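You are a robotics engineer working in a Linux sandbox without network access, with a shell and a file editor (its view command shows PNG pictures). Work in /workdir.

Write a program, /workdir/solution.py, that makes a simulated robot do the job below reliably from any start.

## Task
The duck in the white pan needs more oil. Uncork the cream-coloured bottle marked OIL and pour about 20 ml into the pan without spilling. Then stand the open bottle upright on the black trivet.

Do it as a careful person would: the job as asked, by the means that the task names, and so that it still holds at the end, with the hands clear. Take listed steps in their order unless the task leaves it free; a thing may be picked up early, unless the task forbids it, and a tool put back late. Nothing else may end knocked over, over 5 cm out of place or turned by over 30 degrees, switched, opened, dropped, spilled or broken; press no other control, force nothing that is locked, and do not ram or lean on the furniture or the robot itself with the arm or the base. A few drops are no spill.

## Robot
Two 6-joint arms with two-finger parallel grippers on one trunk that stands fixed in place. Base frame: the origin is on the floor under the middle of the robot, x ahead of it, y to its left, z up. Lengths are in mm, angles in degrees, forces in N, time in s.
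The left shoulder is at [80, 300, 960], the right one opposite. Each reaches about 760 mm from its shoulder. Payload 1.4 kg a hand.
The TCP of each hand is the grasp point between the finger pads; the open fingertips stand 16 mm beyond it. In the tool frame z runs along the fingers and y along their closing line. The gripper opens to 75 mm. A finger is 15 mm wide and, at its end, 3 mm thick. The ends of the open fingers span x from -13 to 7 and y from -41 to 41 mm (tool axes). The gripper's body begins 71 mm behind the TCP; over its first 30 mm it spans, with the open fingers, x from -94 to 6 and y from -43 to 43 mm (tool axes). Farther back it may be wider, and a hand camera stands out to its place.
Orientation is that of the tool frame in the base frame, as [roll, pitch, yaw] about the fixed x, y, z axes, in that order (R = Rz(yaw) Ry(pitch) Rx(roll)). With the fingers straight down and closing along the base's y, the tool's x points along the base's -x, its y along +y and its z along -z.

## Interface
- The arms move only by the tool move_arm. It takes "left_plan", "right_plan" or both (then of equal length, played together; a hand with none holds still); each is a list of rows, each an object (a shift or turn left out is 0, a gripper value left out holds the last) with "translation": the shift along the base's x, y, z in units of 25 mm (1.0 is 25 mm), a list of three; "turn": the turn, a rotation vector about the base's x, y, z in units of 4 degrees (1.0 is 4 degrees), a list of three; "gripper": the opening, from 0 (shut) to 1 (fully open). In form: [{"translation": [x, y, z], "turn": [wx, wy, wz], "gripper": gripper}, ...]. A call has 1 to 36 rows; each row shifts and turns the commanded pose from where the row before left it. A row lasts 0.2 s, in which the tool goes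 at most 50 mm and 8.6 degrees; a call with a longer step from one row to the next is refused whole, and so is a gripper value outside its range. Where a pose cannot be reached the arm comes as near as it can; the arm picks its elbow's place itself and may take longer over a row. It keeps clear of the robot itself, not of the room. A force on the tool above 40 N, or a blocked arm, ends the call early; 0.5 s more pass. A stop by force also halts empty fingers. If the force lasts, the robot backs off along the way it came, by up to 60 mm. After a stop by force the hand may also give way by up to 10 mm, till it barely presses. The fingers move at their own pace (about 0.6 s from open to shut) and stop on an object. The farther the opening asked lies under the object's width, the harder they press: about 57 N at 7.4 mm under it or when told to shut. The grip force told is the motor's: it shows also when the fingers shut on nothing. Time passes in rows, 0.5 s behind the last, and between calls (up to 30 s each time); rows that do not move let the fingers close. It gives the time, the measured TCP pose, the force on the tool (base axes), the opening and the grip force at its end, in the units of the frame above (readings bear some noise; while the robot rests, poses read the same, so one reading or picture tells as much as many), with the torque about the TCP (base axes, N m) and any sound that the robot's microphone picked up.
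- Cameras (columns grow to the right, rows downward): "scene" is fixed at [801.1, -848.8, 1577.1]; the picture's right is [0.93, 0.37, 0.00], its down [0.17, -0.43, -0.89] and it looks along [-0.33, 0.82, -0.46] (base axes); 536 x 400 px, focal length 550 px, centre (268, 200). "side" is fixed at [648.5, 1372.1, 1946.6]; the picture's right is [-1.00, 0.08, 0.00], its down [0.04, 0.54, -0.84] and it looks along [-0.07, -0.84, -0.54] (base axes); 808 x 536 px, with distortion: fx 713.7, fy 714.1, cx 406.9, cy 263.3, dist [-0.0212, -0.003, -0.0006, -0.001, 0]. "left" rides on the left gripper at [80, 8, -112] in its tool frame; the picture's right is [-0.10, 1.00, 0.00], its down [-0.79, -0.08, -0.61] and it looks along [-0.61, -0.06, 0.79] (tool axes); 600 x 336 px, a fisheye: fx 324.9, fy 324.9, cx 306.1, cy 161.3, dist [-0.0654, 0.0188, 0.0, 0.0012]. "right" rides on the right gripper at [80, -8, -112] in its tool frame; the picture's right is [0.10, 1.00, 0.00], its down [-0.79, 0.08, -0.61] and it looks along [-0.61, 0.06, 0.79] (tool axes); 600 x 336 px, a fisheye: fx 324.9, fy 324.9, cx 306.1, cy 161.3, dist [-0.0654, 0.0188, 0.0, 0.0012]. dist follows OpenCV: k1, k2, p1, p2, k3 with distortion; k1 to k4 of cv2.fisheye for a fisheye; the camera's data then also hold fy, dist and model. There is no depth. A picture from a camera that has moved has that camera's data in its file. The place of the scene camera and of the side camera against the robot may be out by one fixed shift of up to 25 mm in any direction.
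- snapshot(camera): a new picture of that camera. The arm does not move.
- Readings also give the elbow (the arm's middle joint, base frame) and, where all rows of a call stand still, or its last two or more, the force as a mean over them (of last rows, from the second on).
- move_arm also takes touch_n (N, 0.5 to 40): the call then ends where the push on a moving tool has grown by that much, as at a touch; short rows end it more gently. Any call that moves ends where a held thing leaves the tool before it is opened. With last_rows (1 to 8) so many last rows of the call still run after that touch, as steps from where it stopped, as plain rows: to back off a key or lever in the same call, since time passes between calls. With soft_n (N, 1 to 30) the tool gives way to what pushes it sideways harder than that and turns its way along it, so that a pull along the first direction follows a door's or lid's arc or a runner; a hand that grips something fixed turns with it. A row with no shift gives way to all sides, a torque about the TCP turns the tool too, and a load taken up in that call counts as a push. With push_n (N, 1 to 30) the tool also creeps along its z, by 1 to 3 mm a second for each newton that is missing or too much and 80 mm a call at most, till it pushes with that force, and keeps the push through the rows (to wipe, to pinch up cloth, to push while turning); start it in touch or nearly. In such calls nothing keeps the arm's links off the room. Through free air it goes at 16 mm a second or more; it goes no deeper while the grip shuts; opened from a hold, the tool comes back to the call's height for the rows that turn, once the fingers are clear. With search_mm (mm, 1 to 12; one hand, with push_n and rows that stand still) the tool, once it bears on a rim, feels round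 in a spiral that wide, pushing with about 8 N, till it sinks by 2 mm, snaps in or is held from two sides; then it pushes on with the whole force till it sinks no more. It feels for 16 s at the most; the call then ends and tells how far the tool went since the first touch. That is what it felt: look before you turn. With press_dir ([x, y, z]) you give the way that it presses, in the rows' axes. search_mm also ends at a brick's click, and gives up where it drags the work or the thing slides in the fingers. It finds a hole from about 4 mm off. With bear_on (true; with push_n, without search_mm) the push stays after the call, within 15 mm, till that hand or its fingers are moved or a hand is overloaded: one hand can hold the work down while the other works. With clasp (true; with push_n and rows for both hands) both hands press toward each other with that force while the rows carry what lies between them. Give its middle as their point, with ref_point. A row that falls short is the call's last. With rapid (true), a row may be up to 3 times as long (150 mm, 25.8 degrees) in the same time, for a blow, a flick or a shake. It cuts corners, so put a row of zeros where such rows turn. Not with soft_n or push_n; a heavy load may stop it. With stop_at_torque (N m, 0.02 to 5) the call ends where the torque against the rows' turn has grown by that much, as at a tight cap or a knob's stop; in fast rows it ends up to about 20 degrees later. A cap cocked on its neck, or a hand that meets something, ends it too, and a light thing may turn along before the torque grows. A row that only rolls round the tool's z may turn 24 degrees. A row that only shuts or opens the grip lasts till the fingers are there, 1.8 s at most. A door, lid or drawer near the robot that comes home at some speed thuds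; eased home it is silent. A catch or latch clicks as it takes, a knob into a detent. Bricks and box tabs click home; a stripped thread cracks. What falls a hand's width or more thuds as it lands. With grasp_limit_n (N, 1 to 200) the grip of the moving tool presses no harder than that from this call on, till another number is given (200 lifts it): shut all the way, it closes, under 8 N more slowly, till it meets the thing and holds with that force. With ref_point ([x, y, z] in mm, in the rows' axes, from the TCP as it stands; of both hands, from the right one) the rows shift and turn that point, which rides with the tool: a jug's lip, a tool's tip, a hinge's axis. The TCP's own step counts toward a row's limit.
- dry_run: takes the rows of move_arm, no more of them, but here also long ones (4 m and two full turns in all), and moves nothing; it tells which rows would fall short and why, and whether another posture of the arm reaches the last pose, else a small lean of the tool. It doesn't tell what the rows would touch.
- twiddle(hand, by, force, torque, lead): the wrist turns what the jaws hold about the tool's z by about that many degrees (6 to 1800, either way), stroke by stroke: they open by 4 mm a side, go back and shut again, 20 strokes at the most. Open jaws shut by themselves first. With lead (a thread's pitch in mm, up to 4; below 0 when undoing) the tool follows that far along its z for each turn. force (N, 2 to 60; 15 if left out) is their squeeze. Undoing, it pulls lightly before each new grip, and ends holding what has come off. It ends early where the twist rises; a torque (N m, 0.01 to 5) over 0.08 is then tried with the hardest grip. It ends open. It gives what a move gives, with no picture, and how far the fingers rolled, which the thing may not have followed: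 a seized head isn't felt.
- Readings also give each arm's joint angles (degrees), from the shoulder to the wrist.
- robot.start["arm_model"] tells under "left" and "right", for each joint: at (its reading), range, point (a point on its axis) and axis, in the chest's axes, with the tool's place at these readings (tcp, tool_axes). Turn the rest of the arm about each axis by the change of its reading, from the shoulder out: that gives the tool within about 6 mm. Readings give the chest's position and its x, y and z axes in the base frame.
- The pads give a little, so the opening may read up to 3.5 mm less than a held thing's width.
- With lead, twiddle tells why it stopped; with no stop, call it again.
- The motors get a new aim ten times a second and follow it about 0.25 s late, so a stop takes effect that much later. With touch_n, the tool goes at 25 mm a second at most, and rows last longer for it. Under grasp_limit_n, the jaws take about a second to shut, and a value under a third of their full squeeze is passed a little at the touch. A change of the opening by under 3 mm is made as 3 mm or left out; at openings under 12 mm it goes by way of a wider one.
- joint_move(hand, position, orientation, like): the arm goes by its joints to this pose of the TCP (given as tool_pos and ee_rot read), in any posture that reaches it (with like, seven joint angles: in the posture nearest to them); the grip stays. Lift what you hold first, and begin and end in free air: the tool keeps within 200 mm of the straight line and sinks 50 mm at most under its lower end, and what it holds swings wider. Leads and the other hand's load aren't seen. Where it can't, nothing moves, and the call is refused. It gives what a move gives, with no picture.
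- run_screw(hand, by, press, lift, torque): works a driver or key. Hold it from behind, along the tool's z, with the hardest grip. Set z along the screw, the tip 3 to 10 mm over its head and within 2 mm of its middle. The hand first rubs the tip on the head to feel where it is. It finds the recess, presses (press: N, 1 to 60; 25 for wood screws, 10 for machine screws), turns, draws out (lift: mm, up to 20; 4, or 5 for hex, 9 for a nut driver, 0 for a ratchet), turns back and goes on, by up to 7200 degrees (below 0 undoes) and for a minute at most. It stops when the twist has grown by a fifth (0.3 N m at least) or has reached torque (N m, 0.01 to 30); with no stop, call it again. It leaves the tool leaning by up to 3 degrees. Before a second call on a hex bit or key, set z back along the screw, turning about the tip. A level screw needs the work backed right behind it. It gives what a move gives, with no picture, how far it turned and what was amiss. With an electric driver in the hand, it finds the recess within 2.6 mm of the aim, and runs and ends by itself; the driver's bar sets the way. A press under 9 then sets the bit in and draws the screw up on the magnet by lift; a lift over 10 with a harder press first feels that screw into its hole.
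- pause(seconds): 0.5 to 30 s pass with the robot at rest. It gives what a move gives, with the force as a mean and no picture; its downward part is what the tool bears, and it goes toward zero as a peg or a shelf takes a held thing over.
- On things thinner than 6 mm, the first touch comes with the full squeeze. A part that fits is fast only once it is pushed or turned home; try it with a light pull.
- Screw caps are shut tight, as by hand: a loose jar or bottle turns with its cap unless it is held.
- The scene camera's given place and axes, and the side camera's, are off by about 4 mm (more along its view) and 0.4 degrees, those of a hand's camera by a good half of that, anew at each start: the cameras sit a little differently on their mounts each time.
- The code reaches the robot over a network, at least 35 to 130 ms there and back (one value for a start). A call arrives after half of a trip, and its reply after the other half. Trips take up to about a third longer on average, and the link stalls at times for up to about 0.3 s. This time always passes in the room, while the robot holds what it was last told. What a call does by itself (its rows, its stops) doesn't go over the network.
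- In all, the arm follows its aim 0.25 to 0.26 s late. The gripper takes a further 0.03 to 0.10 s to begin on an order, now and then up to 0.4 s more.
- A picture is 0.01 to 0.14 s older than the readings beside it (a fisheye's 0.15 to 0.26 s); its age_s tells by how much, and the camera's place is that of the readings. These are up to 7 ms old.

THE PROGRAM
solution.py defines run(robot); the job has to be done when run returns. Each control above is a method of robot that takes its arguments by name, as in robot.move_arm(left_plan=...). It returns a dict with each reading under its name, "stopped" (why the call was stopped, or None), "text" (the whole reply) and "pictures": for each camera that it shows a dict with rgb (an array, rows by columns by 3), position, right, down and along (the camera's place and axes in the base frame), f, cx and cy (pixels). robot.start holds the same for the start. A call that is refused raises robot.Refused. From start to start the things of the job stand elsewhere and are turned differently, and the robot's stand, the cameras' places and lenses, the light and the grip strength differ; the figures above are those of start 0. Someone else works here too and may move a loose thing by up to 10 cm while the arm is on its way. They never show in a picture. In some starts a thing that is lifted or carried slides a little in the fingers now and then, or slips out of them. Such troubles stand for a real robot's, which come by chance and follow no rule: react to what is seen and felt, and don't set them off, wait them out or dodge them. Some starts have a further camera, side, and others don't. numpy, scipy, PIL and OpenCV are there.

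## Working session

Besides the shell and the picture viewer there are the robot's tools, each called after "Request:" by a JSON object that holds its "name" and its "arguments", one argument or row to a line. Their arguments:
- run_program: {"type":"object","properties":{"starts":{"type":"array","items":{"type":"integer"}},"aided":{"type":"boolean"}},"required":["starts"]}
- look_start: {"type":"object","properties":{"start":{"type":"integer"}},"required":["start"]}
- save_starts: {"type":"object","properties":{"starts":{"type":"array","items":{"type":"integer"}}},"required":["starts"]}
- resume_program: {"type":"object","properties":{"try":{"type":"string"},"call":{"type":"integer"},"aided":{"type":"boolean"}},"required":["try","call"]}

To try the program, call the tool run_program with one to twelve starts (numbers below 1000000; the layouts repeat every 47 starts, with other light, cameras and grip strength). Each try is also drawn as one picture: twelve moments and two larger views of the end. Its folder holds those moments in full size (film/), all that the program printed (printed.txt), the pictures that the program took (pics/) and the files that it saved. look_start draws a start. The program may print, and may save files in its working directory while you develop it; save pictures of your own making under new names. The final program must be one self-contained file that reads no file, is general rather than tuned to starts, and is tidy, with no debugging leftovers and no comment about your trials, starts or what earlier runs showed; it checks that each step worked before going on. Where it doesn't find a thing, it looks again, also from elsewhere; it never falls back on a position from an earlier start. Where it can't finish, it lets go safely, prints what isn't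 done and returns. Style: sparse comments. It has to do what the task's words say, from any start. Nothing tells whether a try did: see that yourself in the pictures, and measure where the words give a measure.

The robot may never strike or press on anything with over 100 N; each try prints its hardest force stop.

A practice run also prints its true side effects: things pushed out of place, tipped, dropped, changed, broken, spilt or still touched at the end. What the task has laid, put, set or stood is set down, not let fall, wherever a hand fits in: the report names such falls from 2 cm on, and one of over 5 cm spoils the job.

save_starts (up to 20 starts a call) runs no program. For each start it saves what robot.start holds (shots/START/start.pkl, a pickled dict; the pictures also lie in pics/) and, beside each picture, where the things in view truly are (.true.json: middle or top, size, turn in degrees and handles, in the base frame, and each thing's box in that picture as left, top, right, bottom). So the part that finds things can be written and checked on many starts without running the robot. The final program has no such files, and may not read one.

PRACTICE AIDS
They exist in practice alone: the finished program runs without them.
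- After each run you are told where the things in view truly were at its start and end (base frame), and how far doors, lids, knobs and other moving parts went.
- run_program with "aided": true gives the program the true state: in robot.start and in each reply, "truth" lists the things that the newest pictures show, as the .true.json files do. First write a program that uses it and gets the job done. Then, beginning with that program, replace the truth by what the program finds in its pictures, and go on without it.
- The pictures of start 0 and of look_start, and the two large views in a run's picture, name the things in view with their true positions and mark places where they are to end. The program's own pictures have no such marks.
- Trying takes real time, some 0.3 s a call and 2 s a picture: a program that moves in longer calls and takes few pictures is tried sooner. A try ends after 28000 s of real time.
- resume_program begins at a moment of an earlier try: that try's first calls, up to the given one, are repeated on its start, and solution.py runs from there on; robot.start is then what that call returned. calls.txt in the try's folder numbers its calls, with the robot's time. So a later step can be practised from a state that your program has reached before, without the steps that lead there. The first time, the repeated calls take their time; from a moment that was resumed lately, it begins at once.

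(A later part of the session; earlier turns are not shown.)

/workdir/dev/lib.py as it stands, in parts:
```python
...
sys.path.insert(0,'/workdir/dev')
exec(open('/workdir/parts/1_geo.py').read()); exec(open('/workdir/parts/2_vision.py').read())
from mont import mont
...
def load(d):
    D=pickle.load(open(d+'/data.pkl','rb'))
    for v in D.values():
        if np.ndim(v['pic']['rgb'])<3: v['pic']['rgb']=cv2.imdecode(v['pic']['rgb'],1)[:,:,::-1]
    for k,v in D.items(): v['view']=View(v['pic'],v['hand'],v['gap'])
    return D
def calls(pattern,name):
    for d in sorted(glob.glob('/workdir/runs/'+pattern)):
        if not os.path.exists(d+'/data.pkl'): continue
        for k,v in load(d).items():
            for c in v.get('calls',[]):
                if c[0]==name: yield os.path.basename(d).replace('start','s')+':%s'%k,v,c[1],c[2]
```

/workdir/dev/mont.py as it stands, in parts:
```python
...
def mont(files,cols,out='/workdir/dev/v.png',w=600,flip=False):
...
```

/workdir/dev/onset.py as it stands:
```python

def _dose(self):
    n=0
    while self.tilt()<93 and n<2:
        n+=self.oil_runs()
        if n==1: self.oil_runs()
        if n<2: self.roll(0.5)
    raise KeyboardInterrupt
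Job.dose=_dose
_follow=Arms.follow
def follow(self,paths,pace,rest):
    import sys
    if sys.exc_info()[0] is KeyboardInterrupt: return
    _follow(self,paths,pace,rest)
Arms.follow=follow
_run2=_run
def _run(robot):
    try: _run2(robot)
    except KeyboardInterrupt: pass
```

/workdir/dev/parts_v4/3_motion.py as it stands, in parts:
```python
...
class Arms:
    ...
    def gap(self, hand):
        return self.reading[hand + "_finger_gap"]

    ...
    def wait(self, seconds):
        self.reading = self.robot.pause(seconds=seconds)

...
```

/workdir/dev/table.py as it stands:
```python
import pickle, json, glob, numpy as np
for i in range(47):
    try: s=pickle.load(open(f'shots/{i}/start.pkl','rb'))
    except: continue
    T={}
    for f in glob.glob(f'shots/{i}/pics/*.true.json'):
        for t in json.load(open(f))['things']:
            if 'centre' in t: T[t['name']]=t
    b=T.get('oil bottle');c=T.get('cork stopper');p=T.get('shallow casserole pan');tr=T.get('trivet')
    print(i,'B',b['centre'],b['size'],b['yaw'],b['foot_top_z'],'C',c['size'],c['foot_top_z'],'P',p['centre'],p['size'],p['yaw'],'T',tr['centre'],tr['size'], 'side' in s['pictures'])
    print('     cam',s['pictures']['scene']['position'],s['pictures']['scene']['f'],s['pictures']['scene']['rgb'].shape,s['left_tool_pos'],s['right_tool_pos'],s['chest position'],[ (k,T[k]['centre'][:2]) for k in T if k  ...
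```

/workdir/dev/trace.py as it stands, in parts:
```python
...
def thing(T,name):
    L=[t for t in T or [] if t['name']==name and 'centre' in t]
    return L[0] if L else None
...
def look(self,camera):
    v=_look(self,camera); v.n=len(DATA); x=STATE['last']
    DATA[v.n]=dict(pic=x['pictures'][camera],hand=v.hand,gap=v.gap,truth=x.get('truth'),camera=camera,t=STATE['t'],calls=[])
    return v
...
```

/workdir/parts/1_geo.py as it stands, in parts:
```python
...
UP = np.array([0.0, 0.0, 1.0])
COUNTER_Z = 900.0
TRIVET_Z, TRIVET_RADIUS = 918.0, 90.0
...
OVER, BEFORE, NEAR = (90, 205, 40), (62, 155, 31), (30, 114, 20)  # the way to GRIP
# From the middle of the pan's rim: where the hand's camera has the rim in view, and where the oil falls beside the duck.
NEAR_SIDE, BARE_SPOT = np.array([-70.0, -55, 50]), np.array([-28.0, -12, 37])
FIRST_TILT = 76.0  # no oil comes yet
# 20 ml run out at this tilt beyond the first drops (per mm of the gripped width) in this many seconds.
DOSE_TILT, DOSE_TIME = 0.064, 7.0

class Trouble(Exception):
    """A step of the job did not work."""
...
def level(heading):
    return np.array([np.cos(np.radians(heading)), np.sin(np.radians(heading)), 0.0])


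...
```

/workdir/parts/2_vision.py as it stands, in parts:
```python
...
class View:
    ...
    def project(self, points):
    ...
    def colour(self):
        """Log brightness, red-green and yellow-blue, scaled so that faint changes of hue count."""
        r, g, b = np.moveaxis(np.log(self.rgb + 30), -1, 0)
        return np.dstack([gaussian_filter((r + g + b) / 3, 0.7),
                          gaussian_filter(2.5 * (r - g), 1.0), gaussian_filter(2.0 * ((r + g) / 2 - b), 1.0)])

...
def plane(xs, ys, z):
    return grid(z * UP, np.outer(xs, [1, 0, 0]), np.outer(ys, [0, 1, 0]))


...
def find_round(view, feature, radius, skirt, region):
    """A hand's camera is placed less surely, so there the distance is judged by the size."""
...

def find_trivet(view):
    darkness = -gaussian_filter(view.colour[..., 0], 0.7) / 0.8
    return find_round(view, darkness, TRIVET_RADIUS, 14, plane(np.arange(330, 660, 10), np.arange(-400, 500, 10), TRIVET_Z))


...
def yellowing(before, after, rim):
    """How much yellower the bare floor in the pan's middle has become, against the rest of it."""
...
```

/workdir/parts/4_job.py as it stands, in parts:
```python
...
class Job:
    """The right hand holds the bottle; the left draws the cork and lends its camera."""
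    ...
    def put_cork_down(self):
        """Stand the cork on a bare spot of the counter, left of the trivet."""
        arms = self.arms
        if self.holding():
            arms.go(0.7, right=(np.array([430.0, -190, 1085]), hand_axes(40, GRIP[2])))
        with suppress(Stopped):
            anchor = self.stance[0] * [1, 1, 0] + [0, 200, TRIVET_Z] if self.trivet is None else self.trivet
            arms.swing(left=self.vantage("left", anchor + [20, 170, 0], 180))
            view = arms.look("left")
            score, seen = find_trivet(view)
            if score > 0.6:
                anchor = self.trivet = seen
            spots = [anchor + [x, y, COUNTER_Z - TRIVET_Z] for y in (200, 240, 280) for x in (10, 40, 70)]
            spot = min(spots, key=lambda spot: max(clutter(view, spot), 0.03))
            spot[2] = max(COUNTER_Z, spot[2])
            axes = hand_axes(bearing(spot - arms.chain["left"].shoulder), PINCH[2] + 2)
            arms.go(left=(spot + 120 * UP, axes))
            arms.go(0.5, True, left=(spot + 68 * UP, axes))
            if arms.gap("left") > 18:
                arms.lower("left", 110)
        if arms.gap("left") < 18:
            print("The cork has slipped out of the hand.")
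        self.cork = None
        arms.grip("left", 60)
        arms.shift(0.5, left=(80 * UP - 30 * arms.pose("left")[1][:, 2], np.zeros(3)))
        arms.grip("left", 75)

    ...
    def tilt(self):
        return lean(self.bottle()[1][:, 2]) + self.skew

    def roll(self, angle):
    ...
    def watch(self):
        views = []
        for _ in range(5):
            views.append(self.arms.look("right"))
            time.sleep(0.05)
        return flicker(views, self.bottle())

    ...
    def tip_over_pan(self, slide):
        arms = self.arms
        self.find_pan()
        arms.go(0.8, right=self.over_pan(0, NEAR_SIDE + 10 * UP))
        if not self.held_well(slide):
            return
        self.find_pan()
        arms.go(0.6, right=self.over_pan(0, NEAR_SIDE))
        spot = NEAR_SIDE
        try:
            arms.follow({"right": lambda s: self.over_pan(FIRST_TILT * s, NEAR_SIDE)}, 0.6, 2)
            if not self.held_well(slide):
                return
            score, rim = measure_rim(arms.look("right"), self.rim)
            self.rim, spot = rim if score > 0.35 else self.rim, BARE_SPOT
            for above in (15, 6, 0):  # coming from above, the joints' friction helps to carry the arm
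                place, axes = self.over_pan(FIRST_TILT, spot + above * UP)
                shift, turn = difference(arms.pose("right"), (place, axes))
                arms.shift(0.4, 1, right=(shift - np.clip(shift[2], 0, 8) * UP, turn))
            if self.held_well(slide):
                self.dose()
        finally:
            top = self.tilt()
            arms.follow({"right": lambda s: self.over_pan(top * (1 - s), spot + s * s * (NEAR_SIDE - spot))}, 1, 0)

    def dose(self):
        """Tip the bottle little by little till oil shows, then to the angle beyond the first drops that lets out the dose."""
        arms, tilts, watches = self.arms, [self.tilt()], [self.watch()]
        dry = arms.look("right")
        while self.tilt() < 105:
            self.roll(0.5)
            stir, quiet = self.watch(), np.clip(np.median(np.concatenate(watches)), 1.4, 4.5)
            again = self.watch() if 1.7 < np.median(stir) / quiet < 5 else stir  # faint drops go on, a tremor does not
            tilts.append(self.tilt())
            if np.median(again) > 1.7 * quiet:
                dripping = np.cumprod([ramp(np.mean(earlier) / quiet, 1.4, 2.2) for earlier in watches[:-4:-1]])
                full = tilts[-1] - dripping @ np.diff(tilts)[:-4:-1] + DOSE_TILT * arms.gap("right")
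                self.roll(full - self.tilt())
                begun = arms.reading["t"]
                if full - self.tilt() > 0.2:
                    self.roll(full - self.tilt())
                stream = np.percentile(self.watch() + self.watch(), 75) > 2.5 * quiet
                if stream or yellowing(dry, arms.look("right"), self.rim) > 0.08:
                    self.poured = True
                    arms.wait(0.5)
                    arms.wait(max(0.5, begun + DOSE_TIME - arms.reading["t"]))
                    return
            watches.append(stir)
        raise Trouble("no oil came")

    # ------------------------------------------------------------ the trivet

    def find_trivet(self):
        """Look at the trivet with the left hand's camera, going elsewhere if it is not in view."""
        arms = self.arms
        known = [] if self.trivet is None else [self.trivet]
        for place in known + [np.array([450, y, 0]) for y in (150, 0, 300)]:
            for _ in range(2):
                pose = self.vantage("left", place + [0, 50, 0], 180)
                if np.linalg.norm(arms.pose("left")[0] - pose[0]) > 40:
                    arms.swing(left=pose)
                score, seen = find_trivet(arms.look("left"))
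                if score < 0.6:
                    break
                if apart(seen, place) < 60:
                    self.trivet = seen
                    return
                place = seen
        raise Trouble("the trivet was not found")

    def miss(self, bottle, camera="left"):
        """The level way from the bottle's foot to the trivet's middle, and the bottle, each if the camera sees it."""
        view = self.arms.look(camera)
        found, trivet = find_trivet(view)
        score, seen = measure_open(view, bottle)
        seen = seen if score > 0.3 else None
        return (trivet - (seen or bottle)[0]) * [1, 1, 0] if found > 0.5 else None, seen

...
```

View /workdir/dev/v.png

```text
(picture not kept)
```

```bash
cd /workdir; sed -n '/> stand_on_trivet/,$p' runs/051_start94/log.txt | grep -v " [<>] \(check_hold\|held_well\|sight\|home_in\)" | cut -c1-190 | head -50
```

```text
 167.6 > stand_on_trivet
 167.6   see measure_held 168 right (0.581 <[81.1 -0.3 20.3] z[-56.5   0.3] h174>) true [723.0, -177.0, 1079.0] 3.0 2
 167.6 > find_trivet
 167.6   see find_trivet 169 left (0.894 [437.2 186.3 953.9]) 
 167.6 < find_trivet None
 167.6 > land
 171.6      right 14/1 [ 433.5  174.8 1093.3] head 52 pitch 11.4 gap 42.5 F [-4.1, -6.3, -5.7] q [52. 24. 84. -6. 90.  3.] [ 3.  5. 31.]
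 171.6   see measure_held 170 right (0.396 <[81.7  0.4 23.2] z[-56.3   0.4] h174>) true [425.0, 185.0, 1094.0] 51.0 3
 173.6      right 6/1 [ 434.9  180.9 1021.3] head 52 pitch 12.1 gap 42.5 F [0.2, 0.1, 0.2] q [ 52.  28.  94. -20.  90.   2.] [ 5.  4. 20.]
 174.8      right 3/1 [ 436.2  181.2 1009.4] head 53 pitch 12.6 gap 42.5 F [0.0, 1.7, 0.1] q [ 52.  29.  94. -21.  89.   2.] [ 6.  4. 22.]
 174.8 > miss <[436.4 187.1 924.6] z[2.5 0.5] h53>
 174.8   see find_trivet 171 left (0.830 [440.9 185.3 949.7]) true [430.0, 206.0, 909.0] -119.0 0
 174.8   see measure_open 171 left (0.527 <[432.1 177.4 964.5] z[ 2. -0.] h52>) true [426.0, 191.0, 1010.0] 52.0 1
 174.8 < miss ([ 8.8  8.  -0. ] <[432.1 177.4 964.5] z[ 2. -0.] h52>)
 174.8 > lower_bottle
 174.8 > lower right 130
 176.2      right 1/1 [ 435.8  180.6 1002.9] head 53 pitch 12.6 gap 42.5 F [-0.3, 0.5, -0.9] q [ 52.  30.  96. -22.  89.   2.] [ 6.  4. 22.]
 177.0      right 1/1 [436.5 180.9 998. ] head 53 pitch 12.5 gap 42.5 F [-0.5, -0.5, -0.3] q [ 52.  30.  96. -23.  89.   2.] [ 6.  4. 21.]
 177.8      right 1/1 [436.3 181.6 993.8] head 53 pitch 12.2 gap 42.5 F [-0.7, 1.0, 1.4] q [ 52.  30.  96. -25.  89.   2.] [ 6.  4. 20.]
 178.5      right 1/1 [436.5 182.  993.5] head 53 pitch 11.7 gap 42.5 F [-2.5, -3.0, -1.4] q [ 52.  31.  97. -26.  89.   2.] [ 6.  3. 14.]
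 179.3      right 1/1 [437.6 182.4 993.3] head 53 pitch 11.4 gap 42.5 F [-3.4, -2.6, 0.6] q [ 52.  31.  97. -26.  89.   2.] [4. 2. 8.]
 179.3 < lower None
 179.3 < lower_bottle None
 179.3 > miss <[439.  189.6 908.6] z[ 1.7 -0.4] h53>
 179.3   see find_trivet 172 left (0.822 [773.4 -23.3 853.9]) true [430.0, 206.0, 909.0] -119.0 0
 179.3   see measure_open 172 left (0.607 <[441.3 175.6 946.3] z[-1.2  0.5] h50>) true [428.0, 192.0, 995.0] 52.0 3
 179.3 < miss ([ 332.1 -198.9   -0. ] <[441.3 175.6 946.3] z[-1.2  0.5] h50>)
 181.7      right 6/1 [ 437.7  181.4 1052. ] head 53 pitch 16.3 gap 42.5 F [-2.7, -0.9, -5.5] q [52. 28. 83. -5. 89.  2.] [ 4.  1. 42.]
 183.9      right 8/1 [ 436.1  -36.8 1102.3] head 35 pitch 11.7 gap 42.5 F [3.7, 2.9, -2.6] q [ 35.  -8. 118.  -8.  89.   2.] [ 3. -1. 26.]
 183.9 < land False
 183.9   see measure_held 173 right (0.423 <[83.3 -0.2 22.7] z[-56.2   0.2] h174>) true [430.0, -28.0, 1107.0] 35.0 3
 183.9 > find_trivet
 183.9   see find_trivet 174 left (0.915 [439.1 186.  952.5]) true [430.0, 206.0, 909.0] -119.0 0
 183.9 < find_trivet None
 183.9 > land
 186.4      right 7/1 [ 437.8  174.8 1083.9] head 51 pitch 13.2 gap 42.5 F [-7.1, -9.8, -6.2] q [51. 25. 83. -4. 90.  2.] [ 4.  6. 29.]
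 186.4   see measure_held 175 right (0.401 <[81.9 -0.  23.5] z[-56.2   0.2] h176>) true [430.0, 185.0, 1085.0] 51.0 1
 188.4      right 6/1 [ 438.1  180.6 1017.6] head 52 pitch 12.9 gap 42.5 F [0.4, -0.1, 0.6] q [ 52.  29.  93. -18.  89.   2.] [ 5.  6. 23.]
 189.4      right 2/1 [ 438.6  181.4 1012. ] head 52 pitch 12.9 gap 42.5 F [1.6, 2.5, 0.4] q [ 52.  29.  93. -20.  90.   2.] [ 5.  6. 22.]
 189.4 > miss <[439.2 186.8 927. ] z[2.6 0.4] h53>
 189.4   see find_trivet 176 left (0.831 [440.7 185.5 949.7]) true [430.0, 206.0, 909.0] -119.0 0
 189.4   see measure_open 176 left (0.579 <[436.3 175.5 968.6] z[0.3 1.2] h51>) true [431.0, 190.0, 1012.0] 52.0 1
 189.4 < miss ([ 4.4 10.  -0. ] <[436.3 175.5 968.6] z[0.3 1.2] h51>)
 189.4 > lower_bottle
 189.4 > lower right 130
 190.7      right 1/1 [ 439.1  181.7 1005.6] head 52 pitch 12.9 gap 42.5 F [-0.3, 0.1, -0.4] q [ 52.  30.  94. -21.  89.   2.] [ 4.  5. 22.]
 191.5      right 1/1 [ 437.7  181.  1000. ] head 52 pitch 12.9 gap 42.5 F [-0.3, -0.4, 0.4] q [ 52.  30.  95. -22.  89.   2.] [ 5.  6. 22.]
 192.2      right 1/1 [437.9 181.9 994.3] head 52 pitch 12.9 gap 42.5 F [1.7, 1.9, 1.2] q [ 52.  31.  95. -23.  89.   2.] [ 6.  5. 22.]
 193.0      right 1/1 [439.5 181.8 993.6] head 52 pitch 11.9 gap 42.5 F [0.3, -0.3, 1.1] q [ 51.  31.  96. -25.  89.   2.] [ 5.  5. 16.]
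 193.8      right 1/1 [438.5 182.5 993.7] head 52 pitch 11.6 gap 42.5 F [-1.2, -0.9, -1.3] q [ 52.  31.  97. -26.  89.   2.] [ 5.  4. 10.]
```

```bash
cd /workdir/dev; python t43.py '051*' | grep -v "^\[" | cut -c1-220; cat > t53.py <<'EOF'
from lib import *
D=load('/workdir/runs/051_start94')
ims=[]
for k in (169,171,172):
    v=D[k]['view']; im=np.ascontiguousarray(v.rgb[:,:,::-1].astype(np.uint8))
    for c in D[k]['calls']:
        if c[0]=='find_trivet':
            for p in v.project(c[2][1]+90*np.array([level(a) for a in range(0,360,10)])): cv2.circle(im,tuple(int(x) for x in p),2,(0,255,0),-1)
    ims.append(im[::-1,::-1].copy())
mont(ims,3,w=600)
EOF
python t53.py
```

```text
051_start100 watch 98.9 166.6 dose end ['173.2']
051_start101 watch 97.2 142.1 dose end ['148.7']
051_start104 watch 106.5 162.1 dose end ['169.6']
051_start105 watch 125.9 184.1 dose end ['191.7']
051_start106 watch 107.5 151.8 dose end ['158.4']
     162.0 159 13 [(-51, -109, 921, -85, 0), (-42, -86, 924, -84, 8), (-80, -46, 924, -94, 2)]
     162.0 160 13 [(-51, -109, 921, -85, 0), (-78, -51, 923, -95, 0), (-2, -33, 923, -99, 2)]
051_start110 watch 99.3 148.4 dose end ['155.0']
051_start94 watch 108.4 157.5 dose end ['164.0']
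     167.6 168 13 [(-52, -41, 923, 116, 87)]
051_start95 watch 112.0 170.3 dose end ['177.9']
     181.5 192 13 [(-41, -85, 922, -94, 0), (-58, -66, 922, 142, 90), (-86, -41, 923, -94, 0)]
     181.5 193 13 [(-41, -85, 922, -94, 0), (-55, -69, 923, 142, 93), (-86, -41, 923, -94, 0)]
051_start96 watch 103.2 168.8 dose end ['176.5']
     180.1 177 13 [(-85, -73, 921, -100, 8)]
     180.1 178 13 [(-87, -73, 920, -104, 31)]
051_start97 watch 100.8 163.1 dose end ['169.7']
051_start98 watch 111.6 165.3 dose end ['172.0']
     165.3 186 13 [(-81, -45, 925, -85, 8)]
     165.3 187 13 [(-80, -46, 926, -85, 5)]
051_start99 watch 114.3 160.7 dose end ['167.3']
```

View /workdir/dev/v.png

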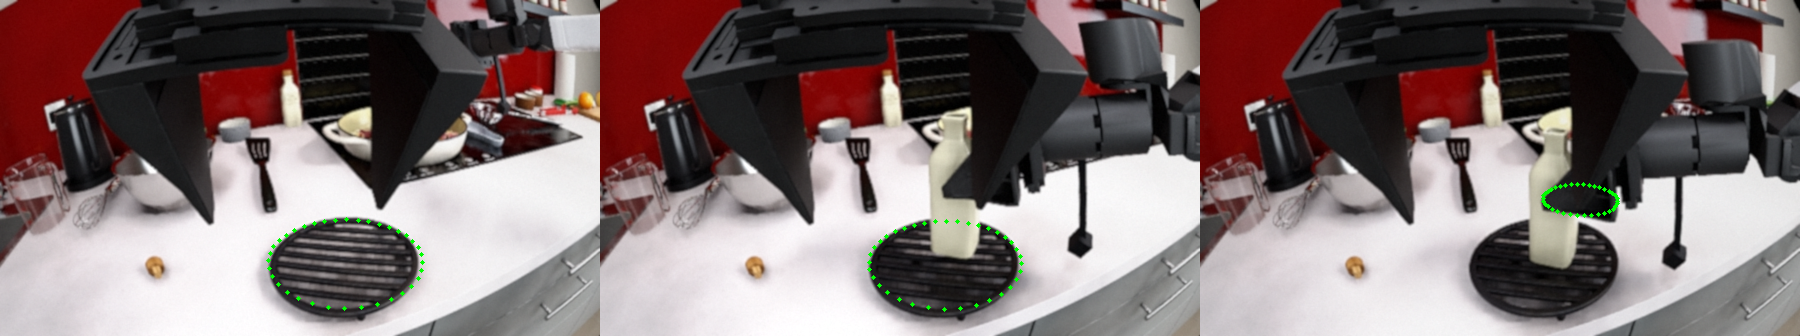

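```bash
cd /workdir/dev; python t43.py '0[345][0-9]*' 2>/dev/null | grep -v "^\[" | awk '/watch/{h=$0; n=0; next} {if(n==0) print h, "|", $0; n++}' | cut -c1-200; ls ../runs/047_start23; grep -il " ml" ../runs/047_start23/* | head; grep -h " ml" ../runs/047_start23/*.txt | head -3 | cut -c1-300; ls; cat t3[5-9].py | grep -n -i "ml" | head
```

```text
034_start15 watch 173.8 227.4 dose end ['234.0'] |      237.6 159 13 [(-85, -49, 923, -80, 0)]
041_start19 watch 145.5 237.8 dose end ['245.4'] |      233.6 243 12 [(-51, -107, 925, -81, 20), (-9, -60, 920, -91, 8), (-79, -45, 929, -73, 48)]
041_start20 watch 182.3 241.5 dose end ['248.1'] |      251.7 212 13 [(-34, -54, 931, -13, 112), (-69, -61, 922, -54, 91), (-89, -79, 921, -86, 0), (-38, -89, 922, -102, 0), (-79, -29, 922, 142, 92), 
042_start10 watch 97.4 169.0 dose end ['175.6'] |      182.8 197 8 [(-103, -31, 920, 148, 160)]
042_start19 watch 147.2 206.9 dose end ['213.5'] |      217.1 184 11 [(-67, -86, 927, 109, 169), (-83, -62, 922, -120, 32), (-6, -93, 926, -75, 4), (-45, -52, 927, 117, 89), (-5, -62, 920, -94, 8), (-
042_start20 watch 102.5 154.1 dose end ['160.7'] |      164.2 175 13 [(-66, -92, 922, -102, 91), (-91, -67, 922, -32, 87), (-60, -55, 920, -114, 0), (-48, -108, 921, -102, 0), (-97, -37, 921, 75, 90),
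046_start10 watch 121.5 192.1 dose end ['198.7'] |      202.3 210 13 [(-16, -21, 931, -118, 94), (-62, -21, 919, -105, 3)]
046_start25 watch 145.2 226.8 dose end ['234.4'] |      238.2 252 13 [(17, -50, 924, -94, 0)]
050_start47 watch 209.8 266.8 dose end ['274.3'] |      277.9 220 13 [(-88, -81, 921, -97, 0), (-80, -49, 919, 96, 159), (-53, -33, 920, 81, 6), (-68, -16, 927, -64, 94)]
050_start48 watch 106.0 160.7 dose end ['168.3'] |      176.1 183 6 [(-87, 69, 924, -135, 0), (-67, 65, 920, -113, 0), (-41, 104, 920, 58, 90), (-50, 60, 926, 177, 97)]
050_start49 watch 97.2 164.4 dose end ['170.9'] |      174.6 186 13 [(-103, -22, 921, 171, 134)]
050_start51 watch 102.8 157.6 dose end ['165.2'] |      168.8 180 12 [(-79, -47, 923, -126, 0), (-83, -20, 931, 174, 111)]
050_start58 watch 144.8 196.1 dose end ['203.6'] |      211.3 195 6 [(-26, 104, 919, 144, 90), (-36, 70, 922, -10, 175)]
050_start61 watch 108.4 154.7 dose end ['162.3'] |      170.0 161 6 [(-73, 103, 924, -94, 1), (-81, 64, 920, -95, 0), (-58, 91, 926, 45, 89), (-19, 101, 920, 137, 85)]
050_start64 watch 130.6 178.0 dose end ['185.6'] |      193.6 171 6 [(-80, 66, 920, -85, 0), (-49, 71, 925, -106, 91)]
050_start68 watch 114.2 184.5 dose end ['191.2'] |      184.5 186 13 [(-49, 69, 925, -30, 7)]
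050_start75 watch 161.4 287.8 dose end ['295.5'] |      255.0 247 13 [(-72, -47, 925, -57, 89), (-62, -13, 922, -97, 20), (-94, -33, 923, 170, 95), (-60, -63, 920, -100, 0), (-86, -73, 921, -72, 94), 
051_start106 watch 107.5 151.8 dose end ['158.4'] |      162.0 159 13 [(-51, -109, 921, -85, 0), (-42, -86, 924, -84, 8), (-80, -46, 924, -94, 2)]
051_start94 watch 108.4 157.5 dose end ['164.0'] |      167.6 168 13 [(-52, -41, 923, 116, 87)]
051_start95 watch 112.0 170.3 dose end ['177.9'] |      181.5 192 13 [(-41, -85, 922, -94, 0), (-58, -66, 922, 142, 90), (-86, -41, 923, -94, 0)]
051_start96 watch 103.2 168.8 dose end ['176.5'] |      180.1 177 13 [(-85, -73, 921, -100, 8)]
051_start98 watch 111.6 165.3 dose end ['172.0'] |      165.3 186 13 [(-81, -45, 925, -85, 8)]
calls.txt
data.pkl
film
film.png
log.txt
pics
printed.txt
solution.py
../runs/047_start23/data.pkl
../runs/047_start23/film.png
../runs/047_start23/solution.py
base.py
bott.png
cam.py
counter.py
crops.pkl
ducks.pkl
exp.py
exp.sh
exp1.py
exp2.py
fits.py
fl.py
fs.py
held.pkl
held_set.py
kin.py
layouts.npy
lib.py
mkp.py
mkw.py
mont.py
onset.py
opt.py
parts_v1
parts_v2
parts_v3
parts_v4
pc
pour.sh
quick.py
rim.py
rims.pkl
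scan.py
scan2.py
scene0.png
scene1.png
sets.pkl
show.py
side0.png
skew.py
solution_036.py
sum.sh
t1.py
t10.py
t11.py
t12.py
t13.py
t14.py
t15.py
t16.py
t17.py
t18.py
t19.py
t2.py
t20.py
t21.py
t22.py
t23.pkl
t23.py
t24.py
t25.py
t26.py
t27.py
t28.py
t29.pkl
t29.py
t3.py
t30.py
t31.py
t32.py
t33.py
t34.py
t35.py
t36.py
t37.py
t38.pkl
t38.py
t39.py
t4.py
t40.py
t41.py
t42.py
t43.py
t44.py
t45.py
t46.py
t47.py
t48.py
t49.py
t5.py
t50.py
t51.py
t52.py
t53.py
t6.py
t7.py
t8.py
t9.py
table.py
trace.py
v.png
v1.png
v_prev.png
watch
z.py
z2.pygrep: ../runs/047_start23/film: Is a directory
grep: ../runs/047_start23/pics: Is a directory
```

```bash
cd /workdir/dev; grep -l -i "ml\b\|area" t*.py exp*.py onset.py table.py; for r in 037 038 039 040 043 044 045 047; do ls -d ../runs/${r}_* 2>/dev/null | wc -l; done; tail -3 ../runs/047_start23/calls.txt; cat ../runs/047_start23/printed.txt | head; sed -n '/> dose/,$p' ../runs/047_start23/log.txt | tail -22 | cut -c1-170
```

```text
1
1
1
1
1
1
1
8
238 143.6 s pause
239 147.3 s move_arm
240 148.4 s pause
 122.6   flicker 111 t  tilt 86.4 [2, 2, 2, 2] true [595.0, -185.0, 1043.0] 85 read [ 597.3 -183.4 1046.8]
 124.3      right 2/0 [ 587.4 -177.1 1046.5] head 12 pitch 8.9 gap 48.4 F [-0.5, -0.3, -1.5] q [ 20.  16. 119. -36.  98. -87.] [ 3.  1. 21.]
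 124.3   flicker 116 t  tilt 86.4 [3, 2, 3, 5] true [595.0, -185.0, 1043.0] 85 read [ 597.2 -182.3 1046.5]
 126.0      right 2/0 [ 587.6 -176.9 1046.6] head 13 pitch 8.9 gap 48.4 F [-0.5, -1.0, -1.6] q [ 20.  16. 119. -36.  97. -88.] [ 3.  1. 21.]
 126.0   flicker 121 t  tilt 87.0 [2, 2, 3, 3] true [595.0, -184.0, 1043.0] 86 read [ 597.5 -182.  1046.7]
 127.6      right 2/0 [ 587.3 -176.4 1046.9] head 13 pitch 8.8 gap 48.4 F [-1.0, -0.4, -1.9] q [ 20.  16. 119. -36.  97. -88.] [ 3.  0. 21.]
 127.6   flicker 126 t  tilt 87.7 [2, 3, 2, 2] true [595.0, -184.0, 1044.0] 87 read [ 597.2 -181.5 1047.1]
 129.3      right 2/0 [ 587.5 -176.6 1046.7] head 13 pitch 8.9 gap 48.4 F [-2.8, -0.5, -0.4] q [ 20.  16. 119. -36.  97. -89.] [ 3.  1. 21.]
 129.3   flicker 131 t  tilt 88.3 [2, 2, 2, 2] true [595.0, -184.0, 1043.0] 87 read [ 597.4 -181.7 1046.9]
 131.0      right 2/0 [ 587.5 -176.6 1046.6] head 13 pitch 8.9 gap 48.4 F [-1.8, -0.2, -1.4] q [ 20.  16. 119. -36.  97. -89.] [ 3.  1. 21.]
 131.0   flicker 136 t  tilt 88.3 [2, 2, 2, 2] true [595.0, -184.0, 1043.0] 87 read [ 597.4 -181.7 1046.8]
 132.7      right 2/0 [ 587.7 -176.5 1046.3] head 13 pitch 9.1 gap 48.4 F [-2.0, -0.9, -1.6] q [ 20.  16. 119. -36.  97. -90.] [ 3.  0. 21.]
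 132.7   flicker 141 t  tilt 89.0 [2, 2, 2, 2] true [596.0, -184.0, 1043.0] 88 read [ 597.6 -181.6 1046.6]
 134.3      right 2/0 [ 587.8 -176.  1046.2] head 13 pitch 9.1 gap 48.4 F [-0.8, -0.3, -0.9] q [ 20.  16. 119. -36.  97. -90.] [ 3. -0. 22.]
 134.3   flicker 146 t  tilt 89.5 [31, 3, 33, 36] true [596.0, -184.0, 1043.0] 88 read [ 597.7 -181.1 1046.6]
 136.0      right 2/3 [ 588.2 -175.5 1047. ] head 13 pitch 9.2 gap 48.4 F [-0.6, -0.2, -0.7] q [ 20.  16. 119. -36.  97. -94.] [ 2. -1. 21.]
 136.0   flicker 151 t  tilt 93.0 [27, 22, 29, 41] true [596.0, -183.0, 1044.0] 92 read [ 598.2 -180.4 1047.8]
 136.0   flicker 156 t  tilt 93.0 [20, 24, 28, 25] true [596.0, -183.0, 1044.0] 92 read [ 598.2 -180.4 1047.8]
 143.6 < dose None
 147.3      right 16/1 [ 526.6 -265.7 1102.7] head -2 pitch 13.3 gap 48.4 F [3.6, 2.0, -1.1] q [  8.  -6. 114.  -5.  99.  -2.] [-1. -2. 21.]
 147.3 < tip_over_pan None
 147.3 < pour None
```

```bash
cd /workdir; cp -r parts dev/parts_v5; python - <<'EOF'
p='parts/1_geo.py'; s=open(p).read()
a=s.index("# From the middle of the pan's rim"); b=s.index("FIRST_TILT =")
s=s[:a]+'''# From the middle of the pan's rim: where the hand's camera has the rim in view, where the oil falls beside
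# the duck, and where the hand is out of the way of what spatters.
NEAR_SIDE, BARE_SPOT, ASIDE = np.array([[-70.0, -55, 50], [-28, -8, 37], [-200, -60, 120]])
'''+s[b:]
s=s.replace("DOSE_TILT, DOSE_TIME = 0.064, 7.0","DOSE_TILT, DOSE_TIME = 0.09, 2.0")
open(p,'w').write(s)
p='parts/2_vision.py'; s=open(p).read()
s=s.replace('''def find_trivet(view):
    darkness = -gaussian_filter(view.colour[..., 0], 0.7) / 0.8
    return find_round(view, darkness, TRIVET_RADIUS, 14, plane(np.arange(330, 660, 10), np.arange(-400, 500, 10), TRIVET_Z))
''','''def find_trivet(view, near=None):
    darkness, steps = -gaussian_filter(view.colour[..., 0], 0.7) / 0.8, np.arange(-130, 131, 10)
    region = plane(np.arange(330, 660, 10), np.arange(-400, 500, 10), TRIVET_Z) if near is None else near + plane(steps, steps, 0)
    return find_round(view, darkness, TRIVET_RADIUS, 14, region)
''')
open(p,'w').write(s)
p='parts/4_job.py'; s=open(p).read()
s=s.replace("score, seen = find_trivet(view)\n","score, seen = find_trivet(view, self.trivet)\n")
s=s.replace("found, trivet = find_trivet(view)\n","found, trivet = find_trivet(view, self.trivet)\n")
s=s.replace('''                score, seen = find_trivet(arms.look("left"))
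''','''                score, seen = find_trivet(arms.look("left"), place)
''')
s=s.replace("spot + s * s * (NEAR_SIDE - spot))","spot + (ASIDE - spot) * s ** np.array([3, 3, 0.8]))")
a=s.index("                full = tilts[-1]"); b=s.index("            watches.append(stir)")
s=s[:a]+'''                first = tilts[-1] - dripping @ np.diff(tilts)[:-4:-1]
                self.roll(first + DOSE_TILT * arms.gap("right") - self.tilt())
                begun = arms.reading["t"]
                if np.percentile(self.watch(), 75) > 2.5 * quiet or yellowing(dry, arms.look("right"), self.rim) > 0.08:
                    self.poured = True
                    return self.let_run(self.tilt() - first, begun)
'''+s[b:]
s=s.replace('''        raise Trouble("no oil came")
''','''        raise Trouble("no oil came")

    def let_run(self, excess, begun):
        self.arms.wait(0.5)
        time.sleep(max(0, begun + DOSE_TIME - self.arms.reading["t"]))
''')
open(p,'w').write(s)
EOF
cat > dev/counter.py <<'EOF'

def _find_pan(self): self.pan=np.array([590.0,-130,963]); self.rim=self.pan+(self.stance[0][2]-COUNTER_Z)*UP
Job.find_pan=_find_pan
measure_rim=lambda view,guess:(0,guess)
Job.stand_on_trivet=lambda self: self.arms.wait(0.5)
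FIRST_TILT=80.0
ASIDE=np.array([-100.0,-60,120])
import os
DOSE_TILT=0.075+0.035*os.urandom(1)[0]/255
_lr=Job.let_run
def _let_run(self,excess,begun):
    _lr(self,excess,begun); print('excess %.2f asked %.2f gap %.1f tilt %.1f late %.2f'%(excess,DOSE_TILT*self.arms.gap('right'),self.arms.gap('right'),self.tilt(),self.arms.reading['t']-begun))
Job.let_run=_let_run
EOF
./build.sh dev/trace.py dev/counter.py
cd dev; cat > t54.py <<'EOF'
from lib import *
for name,v,args,res in calls('051_start9[4-7]','find_trivet'):
    if v['camera']=='left':
        t=time.process_time(); tr=thing(v['truth'],'trivet')
        near=np.array({'94':[437,186,954]}.get(name[5:7],res[1]))
        r=find_trivet(v['view'],near+[30,-40,0]); print(name,'%.2f'%res[0],res[1],'%.2f'%r[0],r[1],'%.2fs'%(time.process_time()-t))
EOF
python t54.py | head -30
```

```text
051_s94:11 0.89 [444.1 203.  955. ] 0.89 [442.2 203.9 956.4] 0.13s
051_s94:12 0.89 [437.  185.9 952.2] 0.89 [437.4 185.4 952. ] 0.11s
051_s94:169 0.89 [437.2 186.3 953.9] 0.90 [439.7 185.4 952.5] 0.11s
051_s94:171 0.83 [440.9 185.3 949.7] 0.83 [440.5 185.6 949.6] 0.11s
051_s94:172 0.82 [773.4 -23.3 853.9] 0.82 [439.4 185.8 950.4] 0.11s
051_s94:174 0.92 [439.1 186.  952.5] 0.92 [440.  185.5 952. ] 0.12s
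051_s94:176 0.83 [440.7 185.5 949.7] 0.83 [440.2 185.9 949.9] 0.12s
051_s94:177 0.81 [782.6 -27.  851.3] 0.82 [439.2 185.8 950.5] 0.12s
051_s94:179 0.92 [439.2 186.  952.5] 0.92 [440.1 185.4 952. ] 0.11s
051_s94:181 0.84 [440.3 186.1 950. ] 0.83 [440.4 186.1 949.9] 0.11s
051_s94:182 0.81 [782.8 -27.5 851.8] 0.82 [439.3 185.8 950.4] 0.12s
051_s94:184 0.91 [439.4 185.9 952.4] 0.92 [439.9 185.5 952.2] 0.12s
051_s94:186 0.83 [440.3 186.  950. ] 0.83 [440.2 186.2 950. ] 0.11s
051_s94:187 0.81 [783.7 -24.7 851.9] 0.82 [437.8 185.8 951.4] 0.12s
051_s95:10 0.92 [413.8 132.5 909. ] 0.92 [413.5 132.6 909.1] 0.10s
051_s95:11 0.91 [407.9 133.3 903.5] 0.93 [409.1 135.  902.6] 0.10s
051_s95:193 0.91 [405.  135.4 905.1] 0.90 [404.6 135.6 905.4] 0.10s
051_s95:195 0.77 [404.2 135.5 905.6] 0.78 [403.4 136.1 906.5] 0.10s
051_s95:196 0.77 [405.9 137.6 903.7] 0.77 [406.3 137.3 903.5] 0.10s
051_s95:197 0.75 [403.7 136.  906.1] 0.74 [403.4 136.1 906.7] 0.10s
051_s96:10 0.98 [421.5 142.5 924.7] 0.98 [421.1 142.3 925. ] 0.10s
051_s96:11 0.98 [417.9 138.  922.6] 0.98 [417.5 138.3 923.2] 0.10s
051_s96:178 0.98 [418.7 138.  922.3] 0.98 [418.9 138.  922.3] 0.10s
051_s96:180 0.88 [422.4 136.3 920. ] 0.89 [422.4 136.2 920.1] 0.10s
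051_s96:181 0.87 [422.5 136.8 919.8] 0.87 [422.6 136.7 919.8] 0.10s
051_s96:182 0.86 [420.  136.3 921.5] 0.86 [420.1 136.6 921.5] 0.10s
051_s97:10 0.98 [416.2 147.6 918.6] 0.98 [416.  147.6 918.7] 0.11s
051_s97:11 0.98 [413.8 144.6 920.6] 0.99 [413.8 144.6 920.6] 0.10s
051_s97:213 0.99 [415.2 144.7 919.7] 0.99 [415.2 144.7 919.7] 0.10s
051_s97:215 0.85 [416.6 143.9 918.8] 0.85 [416.1 143.7 918.9] 0.10s
```

```bash
cd /workdir; sed -i 's/for place in known + \[np.array(\[450, y, 0\]) for y in (150, 0, 300)\]/for place in known + [np.array([450, y, TRIVET_Z]) for y in (150, 0, 300, -150)]/' parts/4_job.py; grep -n "450, y" parts/4_job.py; ./build.sh dev/trace.py dev/counter.py
```

```text
387:        for place in known + [np.array([450, y, TRIVET_Z]) for y in (150, 0, 300, -150)]:
```

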